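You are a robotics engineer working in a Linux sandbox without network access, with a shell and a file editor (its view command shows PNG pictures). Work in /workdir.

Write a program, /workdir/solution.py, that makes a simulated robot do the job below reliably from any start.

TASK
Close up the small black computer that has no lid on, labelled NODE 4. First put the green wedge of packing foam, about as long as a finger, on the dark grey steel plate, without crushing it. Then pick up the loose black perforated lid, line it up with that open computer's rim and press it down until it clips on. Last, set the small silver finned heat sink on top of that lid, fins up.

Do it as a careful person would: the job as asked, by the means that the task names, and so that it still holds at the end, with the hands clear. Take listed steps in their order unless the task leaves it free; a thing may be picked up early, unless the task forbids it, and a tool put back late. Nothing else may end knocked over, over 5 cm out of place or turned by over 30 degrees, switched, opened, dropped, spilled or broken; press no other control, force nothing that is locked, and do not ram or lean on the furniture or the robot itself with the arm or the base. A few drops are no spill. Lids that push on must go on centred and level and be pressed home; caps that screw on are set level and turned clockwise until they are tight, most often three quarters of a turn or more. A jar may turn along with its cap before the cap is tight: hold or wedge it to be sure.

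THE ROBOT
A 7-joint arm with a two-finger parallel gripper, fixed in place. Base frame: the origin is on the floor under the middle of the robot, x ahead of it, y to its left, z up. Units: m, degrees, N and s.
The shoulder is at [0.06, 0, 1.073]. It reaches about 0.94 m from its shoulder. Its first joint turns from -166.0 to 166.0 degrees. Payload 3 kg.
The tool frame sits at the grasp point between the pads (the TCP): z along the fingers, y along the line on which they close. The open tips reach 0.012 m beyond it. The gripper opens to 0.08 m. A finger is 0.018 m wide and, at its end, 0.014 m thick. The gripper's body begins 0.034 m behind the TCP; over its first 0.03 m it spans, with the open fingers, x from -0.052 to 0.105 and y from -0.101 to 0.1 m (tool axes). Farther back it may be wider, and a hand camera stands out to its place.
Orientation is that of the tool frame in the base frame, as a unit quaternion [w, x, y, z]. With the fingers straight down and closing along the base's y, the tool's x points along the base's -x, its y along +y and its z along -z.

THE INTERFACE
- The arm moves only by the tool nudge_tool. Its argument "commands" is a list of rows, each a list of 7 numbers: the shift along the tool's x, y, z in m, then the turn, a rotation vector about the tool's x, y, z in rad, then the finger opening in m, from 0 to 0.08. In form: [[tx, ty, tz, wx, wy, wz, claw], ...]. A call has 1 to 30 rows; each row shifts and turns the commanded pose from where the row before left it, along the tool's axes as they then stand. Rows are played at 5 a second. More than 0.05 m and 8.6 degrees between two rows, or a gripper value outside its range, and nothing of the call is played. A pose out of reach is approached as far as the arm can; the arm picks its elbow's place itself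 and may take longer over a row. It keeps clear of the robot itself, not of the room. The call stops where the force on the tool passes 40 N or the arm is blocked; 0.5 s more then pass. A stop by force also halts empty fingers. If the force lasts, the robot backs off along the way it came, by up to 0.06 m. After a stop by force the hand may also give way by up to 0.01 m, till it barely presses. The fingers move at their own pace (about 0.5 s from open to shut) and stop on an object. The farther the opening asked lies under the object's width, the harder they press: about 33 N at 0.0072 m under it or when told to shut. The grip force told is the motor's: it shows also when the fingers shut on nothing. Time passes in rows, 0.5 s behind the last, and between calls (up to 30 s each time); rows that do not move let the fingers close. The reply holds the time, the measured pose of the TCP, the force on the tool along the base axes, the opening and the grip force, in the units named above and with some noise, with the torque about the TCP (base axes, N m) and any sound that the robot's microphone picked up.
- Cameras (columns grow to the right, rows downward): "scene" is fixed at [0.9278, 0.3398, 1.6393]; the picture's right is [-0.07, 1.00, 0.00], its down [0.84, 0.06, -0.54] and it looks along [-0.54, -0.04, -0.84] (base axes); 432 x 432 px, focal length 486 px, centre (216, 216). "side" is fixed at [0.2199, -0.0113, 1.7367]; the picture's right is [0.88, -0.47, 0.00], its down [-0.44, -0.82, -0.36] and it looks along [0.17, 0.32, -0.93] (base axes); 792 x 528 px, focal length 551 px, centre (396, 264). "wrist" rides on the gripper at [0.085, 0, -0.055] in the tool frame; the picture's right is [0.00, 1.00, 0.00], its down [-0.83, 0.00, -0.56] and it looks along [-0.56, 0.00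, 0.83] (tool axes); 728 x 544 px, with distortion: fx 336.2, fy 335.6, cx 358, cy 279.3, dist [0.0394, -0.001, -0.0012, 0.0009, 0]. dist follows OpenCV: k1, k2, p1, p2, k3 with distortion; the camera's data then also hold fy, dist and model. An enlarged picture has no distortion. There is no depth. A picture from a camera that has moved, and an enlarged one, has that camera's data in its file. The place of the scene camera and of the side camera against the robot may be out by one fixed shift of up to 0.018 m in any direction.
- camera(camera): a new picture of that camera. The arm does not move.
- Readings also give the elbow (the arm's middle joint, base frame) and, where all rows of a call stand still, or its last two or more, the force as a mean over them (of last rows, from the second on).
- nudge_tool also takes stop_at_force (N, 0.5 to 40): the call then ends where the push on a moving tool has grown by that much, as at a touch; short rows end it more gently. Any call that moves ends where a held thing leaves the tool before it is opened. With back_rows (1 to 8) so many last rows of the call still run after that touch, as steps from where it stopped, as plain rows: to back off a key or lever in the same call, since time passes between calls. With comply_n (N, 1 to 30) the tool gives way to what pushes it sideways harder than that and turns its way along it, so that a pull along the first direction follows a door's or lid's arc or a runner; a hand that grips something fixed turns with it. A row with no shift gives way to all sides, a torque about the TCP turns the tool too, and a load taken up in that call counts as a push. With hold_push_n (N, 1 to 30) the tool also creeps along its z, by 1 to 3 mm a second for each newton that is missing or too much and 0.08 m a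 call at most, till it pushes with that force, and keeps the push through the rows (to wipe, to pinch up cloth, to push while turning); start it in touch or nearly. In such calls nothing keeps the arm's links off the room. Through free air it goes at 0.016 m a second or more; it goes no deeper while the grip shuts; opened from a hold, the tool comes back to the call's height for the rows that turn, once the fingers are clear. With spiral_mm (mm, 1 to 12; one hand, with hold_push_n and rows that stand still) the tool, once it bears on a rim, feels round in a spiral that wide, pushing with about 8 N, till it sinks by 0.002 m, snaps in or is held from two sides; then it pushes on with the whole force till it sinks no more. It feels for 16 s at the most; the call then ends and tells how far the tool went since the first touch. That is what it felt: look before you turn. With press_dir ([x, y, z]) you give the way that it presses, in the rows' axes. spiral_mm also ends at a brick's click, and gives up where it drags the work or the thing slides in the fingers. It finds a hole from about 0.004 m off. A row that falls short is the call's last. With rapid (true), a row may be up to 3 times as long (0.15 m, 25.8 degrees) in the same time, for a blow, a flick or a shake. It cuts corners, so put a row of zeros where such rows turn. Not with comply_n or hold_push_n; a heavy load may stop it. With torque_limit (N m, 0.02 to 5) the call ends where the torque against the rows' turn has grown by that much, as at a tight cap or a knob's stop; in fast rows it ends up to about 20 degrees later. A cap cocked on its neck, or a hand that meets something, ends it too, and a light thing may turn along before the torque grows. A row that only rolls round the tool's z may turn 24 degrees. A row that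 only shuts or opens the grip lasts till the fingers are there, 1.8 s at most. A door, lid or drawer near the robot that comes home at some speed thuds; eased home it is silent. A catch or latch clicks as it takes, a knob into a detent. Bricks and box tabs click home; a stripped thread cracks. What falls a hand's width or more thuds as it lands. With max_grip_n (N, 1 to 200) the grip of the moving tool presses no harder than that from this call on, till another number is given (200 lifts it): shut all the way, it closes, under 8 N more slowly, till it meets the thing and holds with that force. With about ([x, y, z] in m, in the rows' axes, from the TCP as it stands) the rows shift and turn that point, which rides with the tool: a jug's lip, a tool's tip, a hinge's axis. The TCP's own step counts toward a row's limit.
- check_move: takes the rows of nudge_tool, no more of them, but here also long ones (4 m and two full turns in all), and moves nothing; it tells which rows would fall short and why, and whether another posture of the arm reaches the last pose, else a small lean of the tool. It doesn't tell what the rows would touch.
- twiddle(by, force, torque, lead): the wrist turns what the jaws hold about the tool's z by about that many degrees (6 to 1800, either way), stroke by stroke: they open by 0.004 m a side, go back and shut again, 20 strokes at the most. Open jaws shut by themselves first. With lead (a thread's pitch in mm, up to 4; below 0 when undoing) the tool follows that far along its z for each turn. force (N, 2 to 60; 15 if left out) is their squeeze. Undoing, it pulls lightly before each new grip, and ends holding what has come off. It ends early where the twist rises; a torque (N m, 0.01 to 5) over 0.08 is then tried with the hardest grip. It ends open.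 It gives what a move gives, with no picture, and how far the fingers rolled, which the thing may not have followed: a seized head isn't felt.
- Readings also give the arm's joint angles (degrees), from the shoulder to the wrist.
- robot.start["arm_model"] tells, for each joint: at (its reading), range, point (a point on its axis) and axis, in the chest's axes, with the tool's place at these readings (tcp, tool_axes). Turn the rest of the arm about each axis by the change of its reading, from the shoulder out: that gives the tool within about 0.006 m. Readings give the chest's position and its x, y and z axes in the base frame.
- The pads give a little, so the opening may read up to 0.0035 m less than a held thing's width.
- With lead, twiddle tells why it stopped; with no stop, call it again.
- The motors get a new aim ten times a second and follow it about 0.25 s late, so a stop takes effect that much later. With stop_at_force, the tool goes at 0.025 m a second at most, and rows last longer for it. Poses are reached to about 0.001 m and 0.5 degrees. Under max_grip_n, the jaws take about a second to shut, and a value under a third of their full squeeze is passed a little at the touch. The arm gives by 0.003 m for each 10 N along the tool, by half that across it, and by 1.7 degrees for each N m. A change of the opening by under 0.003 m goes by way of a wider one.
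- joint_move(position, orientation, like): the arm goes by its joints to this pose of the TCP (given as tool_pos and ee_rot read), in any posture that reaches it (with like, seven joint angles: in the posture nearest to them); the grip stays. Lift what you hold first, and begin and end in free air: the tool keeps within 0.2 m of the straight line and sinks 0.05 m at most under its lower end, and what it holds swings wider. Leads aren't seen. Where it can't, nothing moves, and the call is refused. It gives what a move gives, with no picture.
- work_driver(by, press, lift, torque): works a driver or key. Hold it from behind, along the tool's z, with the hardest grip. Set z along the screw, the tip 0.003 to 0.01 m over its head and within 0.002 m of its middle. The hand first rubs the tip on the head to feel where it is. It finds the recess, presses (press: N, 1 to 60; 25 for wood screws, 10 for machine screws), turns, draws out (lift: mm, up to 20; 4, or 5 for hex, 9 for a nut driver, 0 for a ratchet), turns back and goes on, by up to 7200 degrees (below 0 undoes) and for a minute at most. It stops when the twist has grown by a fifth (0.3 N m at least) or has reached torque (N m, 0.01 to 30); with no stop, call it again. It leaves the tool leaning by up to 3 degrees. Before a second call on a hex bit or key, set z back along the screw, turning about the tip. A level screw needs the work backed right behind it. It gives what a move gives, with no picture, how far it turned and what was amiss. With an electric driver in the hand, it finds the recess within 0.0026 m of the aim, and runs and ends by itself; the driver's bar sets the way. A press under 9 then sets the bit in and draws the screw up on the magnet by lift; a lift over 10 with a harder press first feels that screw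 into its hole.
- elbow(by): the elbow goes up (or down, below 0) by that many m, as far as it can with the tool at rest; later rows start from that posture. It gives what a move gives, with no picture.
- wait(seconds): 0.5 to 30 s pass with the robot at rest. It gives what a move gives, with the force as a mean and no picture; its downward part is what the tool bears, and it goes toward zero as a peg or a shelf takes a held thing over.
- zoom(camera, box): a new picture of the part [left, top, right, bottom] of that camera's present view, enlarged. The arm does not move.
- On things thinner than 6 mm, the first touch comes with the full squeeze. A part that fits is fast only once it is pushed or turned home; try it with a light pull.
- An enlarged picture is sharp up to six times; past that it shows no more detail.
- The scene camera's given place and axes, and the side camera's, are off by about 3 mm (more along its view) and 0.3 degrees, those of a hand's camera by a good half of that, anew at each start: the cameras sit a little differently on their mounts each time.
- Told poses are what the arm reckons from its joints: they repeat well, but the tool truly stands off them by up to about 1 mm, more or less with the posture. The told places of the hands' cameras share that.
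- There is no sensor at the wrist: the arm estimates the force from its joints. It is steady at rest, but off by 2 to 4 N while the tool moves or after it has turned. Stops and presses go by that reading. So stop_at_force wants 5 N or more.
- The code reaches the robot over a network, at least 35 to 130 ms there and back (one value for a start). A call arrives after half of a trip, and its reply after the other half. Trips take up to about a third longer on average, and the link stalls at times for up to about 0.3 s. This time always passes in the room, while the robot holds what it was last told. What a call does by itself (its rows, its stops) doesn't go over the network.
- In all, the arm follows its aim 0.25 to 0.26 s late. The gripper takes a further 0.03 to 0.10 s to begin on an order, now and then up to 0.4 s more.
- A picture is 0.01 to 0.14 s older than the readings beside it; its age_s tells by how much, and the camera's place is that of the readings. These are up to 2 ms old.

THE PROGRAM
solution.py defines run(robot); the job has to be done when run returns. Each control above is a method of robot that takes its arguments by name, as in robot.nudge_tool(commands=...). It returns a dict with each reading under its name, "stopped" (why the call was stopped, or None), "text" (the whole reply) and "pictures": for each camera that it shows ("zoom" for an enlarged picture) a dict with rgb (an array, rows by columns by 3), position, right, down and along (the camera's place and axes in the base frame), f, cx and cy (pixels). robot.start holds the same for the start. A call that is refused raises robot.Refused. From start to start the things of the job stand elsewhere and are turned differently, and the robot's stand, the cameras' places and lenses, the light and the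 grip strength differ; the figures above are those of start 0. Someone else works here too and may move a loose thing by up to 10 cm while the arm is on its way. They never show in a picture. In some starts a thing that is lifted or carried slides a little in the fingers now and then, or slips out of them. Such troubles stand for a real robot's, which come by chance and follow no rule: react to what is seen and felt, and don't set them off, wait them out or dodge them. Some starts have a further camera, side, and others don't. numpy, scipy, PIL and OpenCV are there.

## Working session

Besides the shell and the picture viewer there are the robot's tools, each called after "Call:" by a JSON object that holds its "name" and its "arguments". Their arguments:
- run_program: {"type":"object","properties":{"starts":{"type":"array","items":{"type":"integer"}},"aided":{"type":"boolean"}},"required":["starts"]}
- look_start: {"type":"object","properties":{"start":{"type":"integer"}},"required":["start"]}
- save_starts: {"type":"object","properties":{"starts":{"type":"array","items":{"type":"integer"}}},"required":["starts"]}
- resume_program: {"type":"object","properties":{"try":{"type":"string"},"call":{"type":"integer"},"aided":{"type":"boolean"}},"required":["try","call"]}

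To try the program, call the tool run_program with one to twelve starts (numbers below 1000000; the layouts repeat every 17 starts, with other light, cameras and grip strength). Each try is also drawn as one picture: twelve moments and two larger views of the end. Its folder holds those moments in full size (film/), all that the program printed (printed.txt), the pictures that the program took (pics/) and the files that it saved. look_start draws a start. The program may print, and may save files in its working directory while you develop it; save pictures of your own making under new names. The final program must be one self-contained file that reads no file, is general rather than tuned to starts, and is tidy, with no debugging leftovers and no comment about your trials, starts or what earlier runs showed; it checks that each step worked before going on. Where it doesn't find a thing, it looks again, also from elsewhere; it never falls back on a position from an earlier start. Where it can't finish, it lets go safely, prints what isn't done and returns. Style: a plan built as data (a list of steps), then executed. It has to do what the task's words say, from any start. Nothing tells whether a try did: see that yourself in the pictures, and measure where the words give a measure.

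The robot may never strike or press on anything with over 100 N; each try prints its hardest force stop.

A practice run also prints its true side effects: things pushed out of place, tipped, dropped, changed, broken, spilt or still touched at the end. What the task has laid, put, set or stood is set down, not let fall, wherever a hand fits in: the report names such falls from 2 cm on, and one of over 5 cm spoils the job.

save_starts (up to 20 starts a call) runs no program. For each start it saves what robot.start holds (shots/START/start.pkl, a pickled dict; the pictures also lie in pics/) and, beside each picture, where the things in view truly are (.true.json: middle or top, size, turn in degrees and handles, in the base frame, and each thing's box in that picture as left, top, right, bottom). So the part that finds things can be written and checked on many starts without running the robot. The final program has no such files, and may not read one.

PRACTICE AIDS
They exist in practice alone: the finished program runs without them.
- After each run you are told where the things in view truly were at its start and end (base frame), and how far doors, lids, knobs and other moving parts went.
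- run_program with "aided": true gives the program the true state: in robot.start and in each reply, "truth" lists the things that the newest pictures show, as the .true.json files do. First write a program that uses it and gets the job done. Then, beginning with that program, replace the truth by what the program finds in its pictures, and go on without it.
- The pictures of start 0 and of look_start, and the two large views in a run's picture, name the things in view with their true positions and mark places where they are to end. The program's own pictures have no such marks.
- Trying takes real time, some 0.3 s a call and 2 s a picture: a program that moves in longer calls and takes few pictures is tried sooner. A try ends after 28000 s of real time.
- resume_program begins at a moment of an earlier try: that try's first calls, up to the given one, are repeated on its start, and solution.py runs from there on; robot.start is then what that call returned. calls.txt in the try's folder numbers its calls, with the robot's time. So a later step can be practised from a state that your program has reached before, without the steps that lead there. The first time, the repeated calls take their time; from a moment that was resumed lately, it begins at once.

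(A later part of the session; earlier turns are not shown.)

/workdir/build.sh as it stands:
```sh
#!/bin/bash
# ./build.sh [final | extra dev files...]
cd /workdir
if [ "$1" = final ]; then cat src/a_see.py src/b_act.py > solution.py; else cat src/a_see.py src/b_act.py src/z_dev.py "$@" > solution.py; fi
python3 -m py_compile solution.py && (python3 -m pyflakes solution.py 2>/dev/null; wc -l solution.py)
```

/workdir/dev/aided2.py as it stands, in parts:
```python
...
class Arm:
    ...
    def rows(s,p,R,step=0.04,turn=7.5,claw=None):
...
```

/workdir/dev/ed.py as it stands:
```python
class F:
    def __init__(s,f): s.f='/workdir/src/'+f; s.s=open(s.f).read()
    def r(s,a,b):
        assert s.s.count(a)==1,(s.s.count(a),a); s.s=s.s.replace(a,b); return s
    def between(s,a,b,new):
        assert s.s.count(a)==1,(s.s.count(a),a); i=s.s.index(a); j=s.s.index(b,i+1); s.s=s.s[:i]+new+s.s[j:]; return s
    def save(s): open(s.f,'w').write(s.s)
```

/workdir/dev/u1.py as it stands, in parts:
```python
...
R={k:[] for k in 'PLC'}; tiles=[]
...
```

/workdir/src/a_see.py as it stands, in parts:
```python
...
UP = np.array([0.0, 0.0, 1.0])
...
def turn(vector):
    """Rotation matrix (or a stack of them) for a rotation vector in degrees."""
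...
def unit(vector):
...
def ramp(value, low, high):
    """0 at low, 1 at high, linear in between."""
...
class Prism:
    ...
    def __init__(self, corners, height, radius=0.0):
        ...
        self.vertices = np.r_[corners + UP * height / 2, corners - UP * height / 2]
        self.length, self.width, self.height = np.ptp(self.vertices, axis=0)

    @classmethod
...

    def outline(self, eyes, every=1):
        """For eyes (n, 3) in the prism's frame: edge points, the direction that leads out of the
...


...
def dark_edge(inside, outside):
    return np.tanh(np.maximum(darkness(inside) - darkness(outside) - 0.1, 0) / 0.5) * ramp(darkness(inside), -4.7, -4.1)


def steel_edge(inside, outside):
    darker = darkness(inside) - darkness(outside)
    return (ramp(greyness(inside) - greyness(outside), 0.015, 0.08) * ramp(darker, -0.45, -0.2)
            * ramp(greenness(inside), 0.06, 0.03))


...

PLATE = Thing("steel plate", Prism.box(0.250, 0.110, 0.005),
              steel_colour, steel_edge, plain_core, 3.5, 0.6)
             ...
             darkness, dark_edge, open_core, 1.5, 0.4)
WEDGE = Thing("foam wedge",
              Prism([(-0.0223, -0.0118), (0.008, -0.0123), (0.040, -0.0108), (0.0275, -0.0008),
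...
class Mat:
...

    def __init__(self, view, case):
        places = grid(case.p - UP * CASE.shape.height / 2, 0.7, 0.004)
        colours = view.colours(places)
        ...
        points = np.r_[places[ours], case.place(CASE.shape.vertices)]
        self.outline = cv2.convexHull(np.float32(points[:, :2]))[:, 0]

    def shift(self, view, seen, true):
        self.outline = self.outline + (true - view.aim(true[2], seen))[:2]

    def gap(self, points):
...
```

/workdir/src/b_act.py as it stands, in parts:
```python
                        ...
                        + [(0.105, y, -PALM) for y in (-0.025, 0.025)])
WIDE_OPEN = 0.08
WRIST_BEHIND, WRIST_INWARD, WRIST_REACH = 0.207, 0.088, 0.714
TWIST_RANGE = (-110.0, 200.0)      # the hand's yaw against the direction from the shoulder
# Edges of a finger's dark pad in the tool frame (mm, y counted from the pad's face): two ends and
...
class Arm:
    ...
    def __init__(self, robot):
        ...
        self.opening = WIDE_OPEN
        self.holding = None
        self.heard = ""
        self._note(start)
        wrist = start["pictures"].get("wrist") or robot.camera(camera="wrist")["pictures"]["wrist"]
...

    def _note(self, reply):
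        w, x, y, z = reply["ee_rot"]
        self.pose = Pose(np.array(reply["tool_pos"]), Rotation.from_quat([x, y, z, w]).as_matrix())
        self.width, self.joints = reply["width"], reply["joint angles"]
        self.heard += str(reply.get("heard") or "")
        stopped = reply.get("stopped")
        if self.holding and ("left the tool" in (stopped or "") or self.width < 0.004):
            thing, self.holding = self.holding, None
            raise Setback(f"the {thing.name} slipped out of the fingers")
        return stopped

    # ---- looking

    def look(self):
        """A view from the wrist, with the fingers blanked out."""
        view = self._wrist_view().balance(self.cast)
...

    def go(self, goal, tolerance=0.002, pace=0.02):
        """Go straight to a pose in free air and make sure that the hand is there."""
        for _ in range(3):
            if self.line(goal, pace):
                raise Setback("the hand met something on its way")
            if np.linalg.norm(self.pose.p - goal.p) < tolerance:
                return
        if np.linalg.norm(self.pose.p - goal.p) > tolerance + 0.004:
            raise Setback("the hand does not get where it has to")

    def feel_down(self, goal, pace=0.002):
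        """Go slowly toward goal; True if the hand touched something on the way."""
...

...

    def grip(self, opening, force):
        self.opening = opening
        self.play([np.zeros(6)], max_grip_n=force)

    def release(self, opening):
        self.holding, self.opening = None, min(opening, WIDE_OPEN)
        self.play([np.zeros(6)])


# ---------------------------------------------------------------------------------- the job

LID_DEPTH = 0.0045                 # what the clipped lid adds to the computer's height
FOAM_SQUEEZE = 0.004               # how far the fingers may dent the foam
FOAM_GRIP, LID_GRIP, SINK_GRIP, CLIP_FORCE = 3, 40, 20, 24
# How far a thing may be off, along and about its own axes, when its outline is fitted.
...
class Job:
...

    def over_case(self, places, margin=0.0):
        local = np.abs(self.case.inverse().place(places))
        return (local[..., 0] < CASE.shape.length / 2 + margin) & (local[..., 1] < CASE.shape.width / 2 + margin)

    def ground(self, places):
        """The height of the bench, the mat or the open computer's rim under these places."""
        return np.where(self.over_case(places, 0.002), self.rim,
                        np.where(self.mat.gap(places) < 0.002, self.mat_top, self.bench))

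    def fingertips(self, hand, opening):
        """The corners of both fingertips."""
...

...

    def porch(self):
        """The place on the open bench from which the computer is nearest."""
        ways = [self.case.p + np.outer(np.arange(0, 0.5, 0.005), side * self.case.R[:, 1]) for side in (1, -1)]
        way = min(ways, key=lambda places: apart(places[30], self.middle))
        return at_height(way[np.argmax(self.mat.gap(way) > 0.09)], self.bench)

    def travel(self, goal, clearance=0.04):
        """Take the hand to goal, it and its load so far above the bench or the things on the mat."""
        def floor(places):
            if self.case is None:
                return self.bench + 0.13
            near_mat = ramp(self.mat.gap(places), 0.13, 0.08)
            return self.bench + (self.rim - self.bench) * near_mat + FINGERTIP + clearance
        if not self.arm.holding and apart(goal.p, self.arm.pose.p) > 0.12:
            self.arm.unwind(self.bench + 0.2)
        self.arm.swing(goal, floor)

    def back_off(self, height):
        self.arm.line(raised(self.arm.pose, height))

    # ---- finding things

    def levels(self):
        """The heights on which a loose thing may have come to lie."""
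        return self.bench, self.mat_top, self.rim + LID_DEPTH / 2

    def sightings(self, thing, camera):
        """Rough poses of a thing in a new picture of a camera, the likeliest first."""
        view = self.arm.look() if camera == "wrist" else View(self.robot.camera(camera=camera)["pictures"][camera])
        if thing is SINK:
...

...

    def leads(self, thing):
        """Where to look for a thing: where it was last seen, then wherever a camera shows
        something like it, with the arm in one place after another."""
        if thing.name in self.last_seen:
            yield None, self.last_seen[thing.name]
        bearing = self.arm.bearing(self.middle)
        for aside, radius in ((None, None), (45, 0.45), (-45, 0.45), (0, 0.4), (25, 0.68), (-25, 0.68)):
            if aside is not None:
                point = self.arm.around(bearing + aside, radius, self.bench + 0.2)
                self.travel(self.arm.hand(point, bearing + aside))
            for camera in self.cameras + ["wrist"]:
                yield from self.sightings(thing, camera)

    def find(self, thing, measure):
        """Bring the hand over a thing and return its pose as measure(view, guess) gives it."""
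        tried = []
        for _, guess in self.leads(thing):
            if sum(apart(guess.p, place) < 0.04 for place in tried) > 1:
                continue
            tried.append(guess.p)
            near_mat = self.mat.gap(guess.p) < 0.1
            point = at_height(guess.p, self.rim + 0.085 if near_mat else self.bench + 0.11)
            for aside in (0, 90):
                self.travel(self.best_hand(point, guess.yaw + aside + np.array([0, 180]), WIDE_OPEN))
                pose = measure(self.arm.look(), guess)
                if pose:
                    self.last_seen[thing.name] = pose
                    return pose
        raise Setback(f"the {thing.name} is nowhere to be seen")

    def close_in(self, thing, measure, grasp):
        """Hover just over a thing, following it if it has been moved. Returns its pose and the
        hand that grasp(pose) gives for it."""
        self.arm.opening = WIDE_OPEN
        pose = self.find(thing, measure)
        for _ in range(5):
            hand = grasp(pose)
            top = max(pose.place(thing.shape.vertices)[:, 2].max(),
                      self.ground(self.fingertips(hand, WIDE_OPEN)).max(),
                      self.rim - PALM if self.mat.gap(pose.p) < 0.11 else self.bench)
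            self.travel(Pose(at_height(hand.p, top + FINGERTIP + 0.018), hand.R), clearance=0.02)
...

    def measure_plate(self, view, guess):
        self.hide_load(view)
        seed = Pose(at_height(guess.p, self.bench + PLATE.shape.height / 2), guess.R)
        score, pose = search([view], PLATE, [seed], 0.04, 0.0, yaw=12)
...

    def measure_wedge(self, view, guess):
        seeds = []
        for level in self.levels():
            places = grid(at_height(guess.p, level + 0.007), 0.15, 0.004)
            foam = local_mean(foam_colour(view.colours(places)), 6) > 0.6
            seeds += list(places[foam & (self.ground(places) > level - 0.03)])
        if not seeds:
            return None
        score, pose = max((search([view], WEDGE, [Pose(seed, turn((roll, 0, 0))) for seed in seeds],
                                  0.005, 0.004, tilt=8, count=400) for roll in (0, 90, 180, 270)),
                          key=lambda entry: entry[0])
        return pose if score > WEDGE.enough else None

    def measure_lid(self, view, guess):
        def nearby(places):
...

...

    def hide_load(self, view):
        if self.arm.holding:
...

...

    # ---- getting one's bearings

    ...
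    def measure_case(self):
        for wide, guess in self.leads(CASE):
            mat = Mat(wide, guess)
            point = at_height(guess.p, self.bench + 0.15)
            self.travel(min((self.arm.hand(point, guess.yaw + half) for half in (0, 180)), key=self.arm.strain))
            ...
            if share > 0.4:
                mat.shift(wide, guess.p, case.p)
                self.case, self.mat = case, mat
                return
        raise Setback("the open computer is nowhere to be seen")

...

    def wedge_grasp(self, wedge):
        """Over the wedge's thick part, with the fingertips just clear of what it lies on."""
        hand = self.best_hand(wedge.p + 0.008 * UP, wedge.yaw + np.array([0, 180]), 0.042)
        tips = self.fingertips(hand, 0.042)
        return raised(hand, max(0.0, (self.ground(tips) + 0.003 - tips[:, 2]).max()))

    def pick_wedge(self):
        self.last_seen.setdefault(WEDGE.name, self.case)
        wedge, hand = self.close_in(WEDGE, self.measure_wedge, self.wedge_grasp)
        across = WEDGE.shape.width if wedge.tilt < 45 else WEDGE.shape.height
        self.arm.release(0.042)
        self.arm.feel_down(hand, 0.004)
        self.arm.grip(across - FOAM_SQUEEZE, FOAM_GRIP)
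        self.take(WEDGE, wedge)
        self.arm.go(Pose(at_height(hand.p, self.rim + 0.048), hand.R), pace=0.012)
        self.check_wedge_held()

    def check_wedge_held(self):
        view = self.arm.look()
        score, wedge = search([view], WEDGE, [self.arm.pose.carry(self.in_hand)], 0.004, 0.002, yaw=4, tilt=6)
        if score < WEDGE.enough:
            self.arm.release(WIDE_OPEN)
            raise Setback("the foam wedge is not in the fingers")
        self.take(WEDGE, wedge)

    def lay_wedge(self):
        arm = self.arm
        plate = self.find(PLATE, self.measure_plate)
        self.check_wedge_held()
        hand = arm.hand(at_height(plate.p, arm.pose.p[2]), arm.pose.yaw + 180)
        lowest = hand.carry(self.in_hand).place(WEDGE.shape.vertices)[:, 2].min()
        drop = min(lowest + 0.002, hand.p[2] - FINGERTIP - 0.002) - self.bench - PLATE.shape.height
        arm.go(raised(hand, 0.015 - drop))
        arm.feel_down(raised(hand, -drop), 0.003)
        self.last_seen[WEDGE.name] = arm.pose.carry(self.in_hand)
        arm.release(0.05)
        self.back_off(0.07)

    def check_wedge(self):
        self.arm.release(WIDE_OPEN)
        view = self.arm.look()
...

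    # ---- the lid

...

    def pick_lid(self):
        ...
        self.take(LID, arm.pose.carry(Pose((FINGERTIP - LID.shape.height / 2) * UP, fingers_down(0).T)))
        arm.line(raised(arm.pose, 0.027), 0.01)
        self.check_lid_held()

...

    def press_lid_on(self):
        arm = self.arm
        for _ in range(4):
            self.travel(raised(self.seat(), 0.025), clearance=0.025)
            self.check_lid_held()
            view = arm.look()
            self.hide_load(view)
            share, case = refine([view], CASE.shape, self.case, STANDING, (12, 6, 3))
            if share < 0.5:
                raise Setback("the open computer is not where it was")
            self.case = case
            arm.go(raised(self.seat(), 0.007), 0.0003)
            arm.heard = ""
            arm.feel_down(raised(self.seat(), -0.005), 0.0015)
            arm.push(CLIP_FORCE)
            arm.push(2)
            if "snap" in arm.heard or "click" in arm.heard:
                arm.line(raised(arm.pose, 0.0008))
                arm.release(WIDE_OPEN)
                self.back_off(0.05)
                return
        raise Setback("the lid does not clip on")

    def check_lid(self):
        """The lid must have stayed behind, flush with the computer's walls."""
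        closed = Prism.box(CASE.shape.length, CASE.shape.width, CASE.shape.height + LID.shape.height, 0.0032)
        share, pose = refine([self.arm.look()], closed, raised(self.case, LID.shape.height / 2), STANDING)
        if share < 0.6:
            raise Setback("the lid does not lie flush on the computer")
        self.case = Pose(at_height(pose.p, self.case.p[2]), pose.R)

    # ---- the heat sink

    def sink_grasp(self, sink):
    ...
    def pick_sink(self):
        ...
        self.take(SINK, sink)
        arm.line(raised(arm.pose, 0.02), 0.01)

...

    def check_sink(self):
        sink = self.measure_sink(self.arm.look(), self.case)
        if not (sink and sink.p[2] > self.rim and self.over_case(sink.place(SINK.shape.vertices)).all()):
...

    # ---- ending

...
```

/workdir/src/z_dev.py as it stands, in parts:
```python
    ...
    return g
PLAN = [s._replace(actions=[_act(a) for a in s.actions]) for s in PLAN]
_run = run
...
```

```bash
cd /workdir
cd dev && cat > e1.py <<'E'
from ed import F
F('a_see.py').r('''        self.length, self.width, self.height = np.ptp(self.vertices, axis=0)
''','''        self.width, self.length = sorted(np.ptp(corners[:, :2], axis=0))
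        self.height = height
''').r('Prism.box(0.250, 0.110, 0.005)','Prism.box(0.110, 0.250, 0.005)').r('''    def outline(self, eyes, every=1):''','''    def covers(self, local, margin=0.0):
        """Whether points in the prism's frame are over or under the box round it."""
        return (np.abs(local[..., :2]) < self.vertices[:, :2].max(0) + margin).all(-1)

    def outline(self, eyes, every=1):''').r('''    return np.tanh(np.maximum(darkness(inside) - darkness(outside) - 0.1, 0) / 0.5) * ramp(darkness(inside), -4.7, -4.1)
''','''    darker = darkness(inside) - darkness(outside)
    return np.tanh(np.maximum(darker - 0.1, 0) / 0.5) * ramp(darkness(inside), -4.7, -4.1)
''').r('''WEDGE = Thing("foam wedge",''','''CLOSED = Thing("closed computer", Prism.box(0.094, 0.067, 0.02605, 0.0032),
               darkness, dark_edge, plain_core, 1.5, 0.5)
WEDGE = Thing("foam wedge",''').save()

f=F('b_act.py')
f.r('''        self.holding = None
        self.heard = ""
        self._note(start)''','''        self.holding = self.held_width = self.pose = None
        self.heard = ""
        self._note(start)''')
f.between('''    def _note(self, reply):''','''    # ---- looking''','''    def _note(self, reply):
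        w, x, y, z = reply["ee_rot"]
        self.came_from = self.pose
        self.pose = Pose(np.array(reply["tool_pos"]), Rotation.from_quat([x, y, z, w]).as_matrix())
        self.width, self.squeeze, self.joints = reply["width"], reply["gripper_force"], reply["joint angles"]
        self.heard += str(reply.get("heard") or "")
        stopped = reply.get("stopped")
        if self.holding and ("left the tool" in (stopped or "") or not self.feels_load()):
            raise Setback(f"the fingers lost their hold on the {self.holding.name}")
        return stopped

    def feels_load(self):
        return self.squeeze > IDLE_SQUEEZE and abs(self.width - self.held_width) < 0.004

''')
f.r('''WIDE_OPEN = 0.08
''','''WIDE_OPEN = 0.08
IDLE_SQUEEZE = 0.35                # the most that fingers at rest read with nothing between them
''')
f.between('''    def go(self, goal''','''    def feel_down''','''    def go(self, goal, tolerance=0.002, pace=0.02):
        """Go straight to a pose in free air and make sure that the hand is there."""
        for _ in range(3):
            if self.line(goal, pace):
                raise Setback("the hand met something on its way")
            if apart(self.pose.p, goal.p) < tolerance and abs(self.pose.p[2] - goal.p[2]) < 0.002:
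                return
        if np.linalg.norm(self.pose.p - goal.p) > tolerance + 0.004:
            raise Setback("the hand does not get where it has to")

''')
f.between('''    def grip(self, opening, force):''','''# ---------------------------------------------------------------------------------- the job''','''    def grip(self, opening, force):
        """Close to that opening with at most that force, and let the fingers come to rest."""
        self.opening = opening
        self.play([np.zeros(6)] * 4, max_grip_n=force)

    def release(self, opening):
        self.holding, self.opening = None, min(opening, WIDE_OPEN)
        self.play([np.zeros(6)] * 2)


''')
f.r('''FOAM_SQUEEZE = 0.004               # how far the fingers may dent the foam
FOAM_GRIP, LID_GRIP, SINK_GRIP, CLIP_FORCE = 3, 40, 20, 24''','''FOAM_DENT = 0.005                  # by how much the fingers narrow the foam; it takes about 2 N
FOAM_GRIP, LID_GRIP, SINK_GRIP, CLIP_FORCE = 12, 40, 20, 24
OVER_BENCH, OVER_MAT = 0.033, 0.022    # room left under the hand and its load on the way''')
f.between('''    def over_case(self''','''    def fingertips''','''    def over_case(self, places, margin=0.0):
        return CASE.shape.covers(self.case.inverse().place(places), margin)

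    def ground(self, places, margin=0.002):
        """The height of the bench, the mat or the open computer's rim under these places, with
        the mat and the computer taken to be larger by the margin."""
        return np.where(self.over_case(places, margin), self.rim,
                        np.where(self.mat.gap(places) < margin, self.mat_top, self.bench))

''')
f.between('''    def porch(self):''','''    def back_off''','''    def porch(self):
        """A place on the open bench in front of the computer: between the two there is only mat."""
        ways = [self.case.p + np.outer(np.arange(0, 0.5, 0.005), side * self.case.R[:, 1]) for side in (1, -1)]
        way = min(ways, key=lambda places: apart(places[30], self.arm.shoulder))
        return at_height(way[np.argmax(self.mat.gap(way) > 0.11)], self.bench)

    def cruise(self, places):
        """The lowest height at which the hand and its load pass safely over these places."""
        if self.case is None:
            return self.bench + 0.13
        depth = FINGERTIP
        if self.arm.holding:
            depth = max(depth, self.in_hand.place(self.arm.holding.shape.vertices)[:, 2].max())
        return depth + np.interp(self.mat.gap(places), (0.06, 0.11), (self.rim + OVER_MAT, self.bench + OVER_BENCH))

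    def travel(self, goal):
        if not self.arm.holding and apart(goal.p, self.arm.pose.p) > 0.12:
            self.arm.unwind(self.bench + 0.2)
        self.arm.swing(goal, self.cruise)

    def pass_porch(self, axes):
        """Loads go to and from the computer this way, and so never over the other devices."""
        porch = self.porch()
        self.travel(Pose(at_height(porch, self.cruise(porch)), axes))

''')
f.between('''    def leads(self, thing):''','''    def measure_plate''','''    def leads(self, thing):
        """Where to look for a thing: where it was last seen, then wherever a camera shows
        something like it, with the arm in one place after another."""
        if thing.name in self.last_seen:
            yield None, self.last_seen[thing.name]
        for camera in self.cameras:
            yield from self.sightings(thing, camera)
        if thing in (WEDGE, LID, SINK):
            yield None, self.case
        bearing = self.arm.bearing(self.middle)
        for aside, radius in ((45, 0.45), (0, 0.4), (-45, 0.45), (-25, 0.68), (25, 0.68)):
            self.travel(self.arm.hand(self.arm.around(bearing + aside, radius, self.bench + 0.2), bearing + aside))
            for camera in self.cameras + ["wrist"]:
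                yield from self.sightings(thing, camera)

    def find(self, thing, measure):
        """Bring the hand over a thing and return its pose as measure(view, guess) gives it."""
        tried = []
        for _, guess in self.leads(thing):
            if sum(apart(guess.p, place) < 0.04 for place in tried) > 1:
                continue
            tried.append(guess.p)
            for aside, rise in ((0, 0.01 if self.arm.holding else 0.055), (90, 0.07)):
                point = at_height(guess.p, self.cruise(guess.p) + rise)
                self.travel(self.best_hand(point, guess.yaw + aside + np.array([0, 180]), WIDE_OPEN))
                pose = measure(self.look(), guess)
                if pose:
                    self.last_seen[thing.name] = pose
                    return pose
        raise Setback(f"the {thing.name} is nowhere to be seen")

    def close_in(self, thing, measure, grasp):
        """Hover just over a thing, following it if it has been moved. Returns its pose and the
        hand that grasp(pose) gives for it."""
        self.arm.opening = WIDE_OPEN
        pose = self.find(thing, measure)
        for _ in range(6):
            hand = grasp(pose)
            top = max(pose.place(thing.shape.vertices)[:, 2].max(),
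                      self.ground(self.fingertips(hand, WIDE_OPEN), 0.01).max(),
                      self.rim - PALM if self.mat.gap(pose.p) < 0.11 else self.bench)
            hover = Pose(at_height(hand.p, top + FINGERTIP + 0.018), hand.R)
            self.travel(hover)
            before, pose = pose, measure(self.look(), pose)
            if pose is None:
                pose = self.find(thing, measure)
                continue
            self.last_seen[thing.name] = pose
            hand = grasp(pose)
            if apart(pose.p, before.p) < 0.008 and hand.R[:, 0] @ hover.R[:, 0] > 0.97:
                self.arm.go(Pose(at_height(hand.p, hover.p[2]), hand.R))
                return pose, hand
        raise Setback(f"the {thing.name} does not stay where it was seen")

''')
f.r('''        self.hide_load(view)
        seed = Pose(at_height(guess.p, self.bench + PLATE''','''        seed = Pose(at_height(guess.p, self.bench + PLATE''')
f.between('''    def measure_wedge(self''','''    def measure_lid''','''    def measure_wedge(self, view, guess):
        seeds = []
        for level in self.levels():
            places = grid(at_height(guess.p, level + 0.007), 0.15, 0.004)
            foam = local_mean(foam_colour(view.colours(places)), 6) > 0.6
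            seeds += list(places[foam & self.may_lie(view, places, level)])
        if not seeds:
            return None
        score, pose = max((search([view], WEDGE, [Pose(seed, turn((roll, 0, 0))) for seed in seeds],
                                  0.005, 0.004, tilt=8, count=400) for roll in (0, 90, 180, 270)),
                          key=lambda entry: entry[0])
        return pose if score > WEDGE.enough else None

''')
f.r('''    def sightings(self, thing, camera):''','''    def may_lie(self, view, places, level):
        """Whether a thing seen at these places can be lying on that level."""
        behind_case = self.over_case(view.aim(self.rim + 0.005, places)) & (level < self.rim)
        return ((self.ground(places, -0.015) < level + 0.005) & (self.ground(places, 0.015) > level - 0.005)
                & ~behind_case)

    def sightings(self, thing, camera):''')
f.r('view = self.arm.look() if camera == "wrist"','view = self.look() if camera == "wrist"')
f.between('''    def hide_load(self, view):''','''    # ---- getting one's bearings''','''    # ---- holding things

    @property
    def load(self):
        return self.arm.pose.carry(self.in_hand)

    def look(self):
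        """A view from the wrist, with the load blanked out."""
        view = self.arm.look()
        if self.arm.holding:
            vertices = self.arm.holding.shape.vertices
            view.hide(self.load.place(vertices + 0.001 * np.sign(vertices)))
        return view

    def take(self, thing, pose):
        """Note that the closed fingers hold the thing, which is at pose."""
        self.arm.holding, self.arm.held_width = thing, self.arm.width
        self.in_hand = self.arm.pose.inverse().carry(pose)

    def set_down(self, hand):
        """Lower the load until it touches or the hand is at that pose, let go and draw back."""
        thing, self.arm.holding = self.arm.holding, None
        self.arm.feel_down(hand)
        self.last_seen[thing.name] = self.load
        self.arm.release(self.arm.width + 0.022)
        self.back_off(0.065)

''')
f.between('''    def wedge_grasp(self''','''    # ---- the lid''','''    def wedge_grasp(self, wedge):
        """Over the wedge's thick part, with the fingertips just clear of what it lies on."""
        hand = self.best_hand(wedge.p + 0.008 * UP, wedge.yaw + np.array([0, 180]), 0.042)
        tips = self.fingertips(hand, 0.042)
        return raised(hand, max(0.0, (self.ground(tips) + 0.002 - tips[:, 2]).max()))

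    def pick_wedge(self):
        arm = self.arm
        self.last_seen.setdefault(WEDGE.name, self.case)
        wedge, hand = self.close_in(WEDGE, self.measure_wedge, self.wedge_grasp)
        arm.release(0.042)
        if arm.feel_down(hand, 0.003):
            self.back_off(0.0015)
        for across in (WEDGE.shape.width, WEDGE.shape.height):
            arm.grip(across - FOAM_DENT, FOAM_GRIP)
            if arm.squeeze > IDLE_SQUEEZE:
                break
        else:
            raise Setback("the fingers missed the foam wedge")
        self.take(WEDGE, wedge)
        arm.go(Pose(at_height(hand.p, self.cruise(hand.p)), hand.R), pace=0.012)
        if not self.sees_held_wedge():
            raise Setback("the foam wedge did not come along")

    def sees_held_wedge(self):
        view = self.arm.look()
        score, wedge = search([view], WEDGE, [self.load], 0.004, 0.002, yaw=4, tilt=6)
        held = score > WEDGE.enough and np.linalg.norm(wedge.p - self.load.p) < 0.012
        if held:
            self.take(WEDGE, wedge)
        return held

    def lay_wedge(self):
        arm = self.arm
        if self.mat.gap(arm.pose.p) < 0:
            self.pass_porch(arm.pose.R)
        plate = self.find(PLATE, self.measure_plate)
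        if not self.sees_held_wedge():
            raise Setback("the foam wedge is no longer in the fingers")
        hand = arm.hand(plate.p, arm.pose.yaw + 180)
        depth = max(self.in_hand.p[2] + WEDGE.shape.height / 2 - 0.002, FINGERTIP + 0.002)
        hand = raised(hand, PLATE.shape.height / 2 + depth)
        self.travel(raised(hand, 0.014))
        self.set_down(hand)

    def check_wedge(self):
        self.arm.release(WIDE_OPEN)
        view = self.look()
        wedge = self.measure_wedge(view, self.last_seen[WEDGE.name])
        plate = self.measure_plate(view, self.last_seen[PLATE.name])
        if not (wedge and plate):
            raise Setback("the foam wedge is not to be seen on the plate")
        if not PLATE.shape.covers(plate.inverse().place(wedge.place(WEDGE.shape.vertices))).all():
            raise Setback("the foam wedge is not wholly on the plate")

''')
f.between('''    def press_lid_on(self):''','''    # ---- the heat sink''','''    def press_lid_on(self):
        arm = self.arm
        if not self.over_case(arm.pose.p):
            self.pass_porch(self.seat().R)
        self.travel(raised(self.seat(), 0.024))
        self.check_lid_held()
        share, case = refine([self.look()], CASE.shape, self.case, STANDING, (12, 6, 3))
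        if share < 0.5:
            self.put_aside()
            self.measure_case()
            raise Setback("the open computer was not where it had been")
        self.case = case
        arm.go(raised(self.seat(), 0.007), 0.0008)
        arm.heard = ""
        arm.feel_down(raised(self.seat(), -0.005), 0.0015)
        arm.push(CLIP_FORCE)
        arm.push(2)
        if "snap" not in arm.heard and "click" not in arm.heard:
            raise Setback("the lid did not snap in")
        self.back_off(0.0008)
        arm.release(WIDE_OPEN)
        self.back_off(0.05)

    def check_lid(self):
        """The computer must now look like a plain black box; note where that stands."""
        view = self.look()
        score, box = search([view], CLOSED, [raised(self.case, LID.shape.height / 2)], 0.03, 0.0, yaw=10)
        share, box = refine([view], CLOSED.shape, box, STANDING)
        if min(score, share) < CLOSED.enough:
            raise Setback("the lid is not to be seen flush on the computer")
        self.case = Pose(at_height(box.p, self.case.p[2]), box.R)

''')
f.between('''        arm.line(raised(arm.pose, 0.02), 0.01)''','''    def check_sink''','''        arm.line(raised(arm.pose, OVER_BENCH), 0.01)

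    def perch(self):
        """The hand that stands the held heat sink on the middle of the lid."""
        point = at_height(self.case.p, self.rim + LID_DEPTH + SINK.shape.height / 2)
        hands = [Pose(point, turn(quarter * UP) @ self.case.R).carry(self.in_hand.inverse())
                 for quarter in (0, 90, 180, 270)]
        return min(hands, key=lambda pose: pose.R[:, 0] @ self.case.R[:, 0])

    def set_sink_down(self):
        if not self.over_case(self.arm.pose.p):
            self.pass_porch(self.perch().R)
        self.travel(raised(self.perch(), 0.019))
        self.check_lid()
        self.arm.go(raised(self.perch(), 0.008))
        self.set_down(raised(self.perch(), -0.006))

''')
f.r('sink = self.measure_sink(self.arm.look(), self.case)','sink = self.measure_sink(self.look(), self.case)')
f.s=f.s[:f.s.index('    # ---- ending')]+'''    # ---- setbacks and ending

    def recover(self):
        """Take stock after a setback: keep what is still held, and get the hand clear."""
        arm, thing = self.arm, self.arm.holding
        if thing and not (self.sees_held_wedge() if thing is WEDGE else arm.feels_load()):
            way_back = arm.came_from.p - arm.pose.p
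            overrun = unit(way_back) * min(np.linalg.norm(way_back), 0.08)
            self.last_seen[thing.name] = Pose(self.load.p + overrun, self.load.R)
            arm.holding = None
        if not arm.holding:
            arm.release(arm.width + 0.015)
        if self.case is not None and arm.pose.p[2] < self.cruise(arm.pose.p):
            self.back_off(self.cruise(arm.pose.p) - arm.pose.p[2])

    def put_aside(self):
        """Set the load, if there is one, on the open bench."""
        if self.arm.holding:
            self.pass_porch(self.arm.pose.R)
            self.set_down(Pose(self.porch() + (FINGERTIP - 0.003) * UP, self.arm.pose.R))

    def withdraw(self):
        if self.case is not None:
            self.travel(Pose(self.porch() + 0.22 * UP, self.arm.pose.R))


# ---------------------------------------------------------------------------------- the plan

# fetch takes the step's thing into the hand; it is left out of a new try while the thing is held.
Step = namedtuple("Step", "what fetch actions tries")

PLAN = [
    Step("measure the bench", None, [Job.measure_bench], 3),
    Step("find the open computer", None, [Job.measure_case], 2),
    Step("put the foam wedge on the steel plate", Job.pick_wedge, [Job.lay_wedge, Job.check_wedge], 8),
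    Step("clip the lid onto the open computer", Job.pick_lid, [Job.press_lid_on], 10),
    Step("see that the lid is on", None, [Job.check_lid], 3),
    Step("set the heat sink on the lid, fins up", Job.pick_sink, [Job.set_sink_down, Job.check_sink], 8),
    Step("take the hand away", None, [Job.withdraw], 2),
]
GIVE_UP = Step("let go and take the hand away", None, [Job.put_aside, Job.withdraw], 3)


def carry_out(job, step):
    """Run a step, over again after each setback; True once it went through."""
    for attempt in range(step.tries):
        try:
            if attempt or step is GIVE_UP:
                job.recover()
            if step.fetch and not job.arm.holding:
                step.fetch(job)
            for action in step.actions:
                action(job)
            return True
        except (Setback, job.robot.Refused) as setback:
            print(f"Setback while trying to {step.what}: {setback}")
    return False


def run(robot):
    job = Job(robot)
    for number, step in enumerate(PLAN):
        if not carry_out(job, step):
            carry_out(job, GIVE_UP)
            print("Not done: " + "; ".join(left.what for left in PLAN[number:]) + ".")
            return
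    print("Done: the wedge is on the plate, the lid is clipped on and the heat sink stands on it.")
'''
f.r('''            mat = Mat(wide, guess)
            point = at_height(guess.p, self.bench + 0.15)''','''            point = at_height(guess.p, self.bench + 0.15)''')
f.r('''                mat.shift(wide, guess.p, case.p)
                self.case, self.mat = case, mat
''','''                self.case, self.mat = case, self.mat or Mat(wide, guess, case.p)
''')
f.r("arm.line(raised(arm.pose, 0.027), 0.01)","arm.line(raised(arm.pose, OVER_BENCH), 0.01)")
f.save()
F('a_see.py').r('''    def __init__(self, view, case):
        places = grid(case.p''','''    def __init__(self, view, case, true_middle):
        """case is the open computer as that view shows it; its true middle corrects the view."""
        places = grid(case.p''').r('''        self.outline = cv2.convexHull(np.float32(points[:, :2]))[:, 0]

    def shift(self, view, seen, true):
        self.outline = self.outline + (true - view.aim(true[2], seen))[:2]
''','''        points += true_middle - view.aim(true_middle[2], case.p)
        self.outline = cv2.convexHull(np.float32(points[:, :2]))[:, 0]
''').save()
F('z_dev.py').r("PLAN = [s._replace(actions=[_act(a) for a in s.actions]) for s in PLAN]","PLAN = [s._replace(fetch=s.fetch and _act(s.fetch), actions=[_act(a) for a in s.actions]) for s in PLAN]\nJob.recover = _act(Job.recover)\nfor _n in ('measure_wedge', 'measure_lid', 'measure_sink'): setattr(Job, _n, _wrap(getattr(Job, _n), _n))").save()
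E
python3 e1.py && cd .. && ./build.sh && time python3 dev/u1.py scene 2>&1 | tail -20
```

```text
1292 solution.py
Traceback (most recent call last):
  File "/workdir/dev/u1.py", line 12, in <module>
    mat=Mat(v,c[0][1]); im=d['pictures'][sys.argv[1]]['rgb'].copy()
TypeError: Mat.__init__() missing 1 required positional argument: 'true_middle'
real	0m1.428s
user	0m1.257s
sys	0m0.191s
```

```bash
cd /workdir && sed -i 's/mat=Mat(v,c\[0\]\[1\])/mat=Mat(v,c[0][1],c[0][1].p)/' dev/u1.py && cat dev/u1.py | head -40; time python3 dev/u1.py scene 2>&1 | tail -12 | cut -c1-250; nproc
```

```text
import sys,time; sys.path[:0]=['/workdir/src','/workdir/dev']
from a_see import *; from util import shots
from PIL import Image
np.set_printoptions(precision=3,suppress=True,linewidth=200)
ws=lambda p:(np.abs(apart(p,np.array([.06,0,0]))-0.55)<0.35)&(p[...,0]>-0.1)
R={k:[] for k in 'PLC'}; tiles=[]
for s,d,T,seen in shots():
    v=View(d['pictures'][sys.argv[1]])
    for k,th,z in (('C',CASE,0.815),('P',PLATE,0.7825),('L',LID,0.782)):
        t=time.time(); c=spot(v,th,z,ws if k=='C' else lambda p:ws(p)&(mat.gap(p)>0),0.0)
        if k=='C':
            mat=Mat(v,c[0][1],c[0][1].p); im=d['pictures'][sys.argv[1]]['rgb'].copy()
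            cv2.polylines(im,[v.pixels(np.c_[mat.outline,np.full(len(mat.outline),0.803)]).astype(np.int32)],True,(255,0,0),3); tiles.append(cv2.resize(im,(180,180),interpolation=cv2.INTER_AREA))
        e=[np.linalg.norm(v.pixels(p.p)-v.pixels(T[k][:3])) for _,p in c]
        good=[(sc,p) for (sc,p),x in zip(c,e) if x<12]; bad=[sc for (sc,p),x in zip(c,e) if x>25]
        R[k].append([s,good[0][0] if good else 0,max(bad+[0]),*(good[0][1].p-T[k][:3] if good else [0,0,0]),(good[0][1].yaw-T[k][3]+(0 if k=='P' else 90))%180-90 if good else 0,time.time()-t])
for k in R:
    A=np.array(R[k]); print(k); print(np.percentile(A[:,1:],[0,10,50,90,100],axis=0)); print(A[A[:,1]<A[:,2]+0.1][:,:3].T)
Image.fromarray(np.vstack([np.hstack(tiles[i:i+10]) for i in range(0,80,10)])).save('pics/a.png')
 [ 0.947  0.379 -0.011 -0.007  0.    -1.362  0.425]
 [ 0.968  0.503 -0.002  0.002  0.     0.029  0.527]
 [ 0.983  0.671  0.007  0.01   0.     0.713  0.564]
 [ 0.988  0.793  0.012  0.018  0.     1.376  0.624]]
[]
C
[[ 0.666  0.    -0.016 -0.012 -0.002 -3.245  0.383]
 [ 0.739  0.224 -0.011 -0.008 -0.002 -0.948  0.452]
 [ 0.815  0.371 -0.001 -0.    -0.002  0.557  0.57 ]
 [ 0.862  0.47   0.007  0.012 -0.002  2.014  0.609]
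 [ 0.943  0.637  0.014  0.027 -0.002  7.214  0.688]]
[]
2
real	2m6.676s
user	2m5.768s
sys	0m0.501s
```

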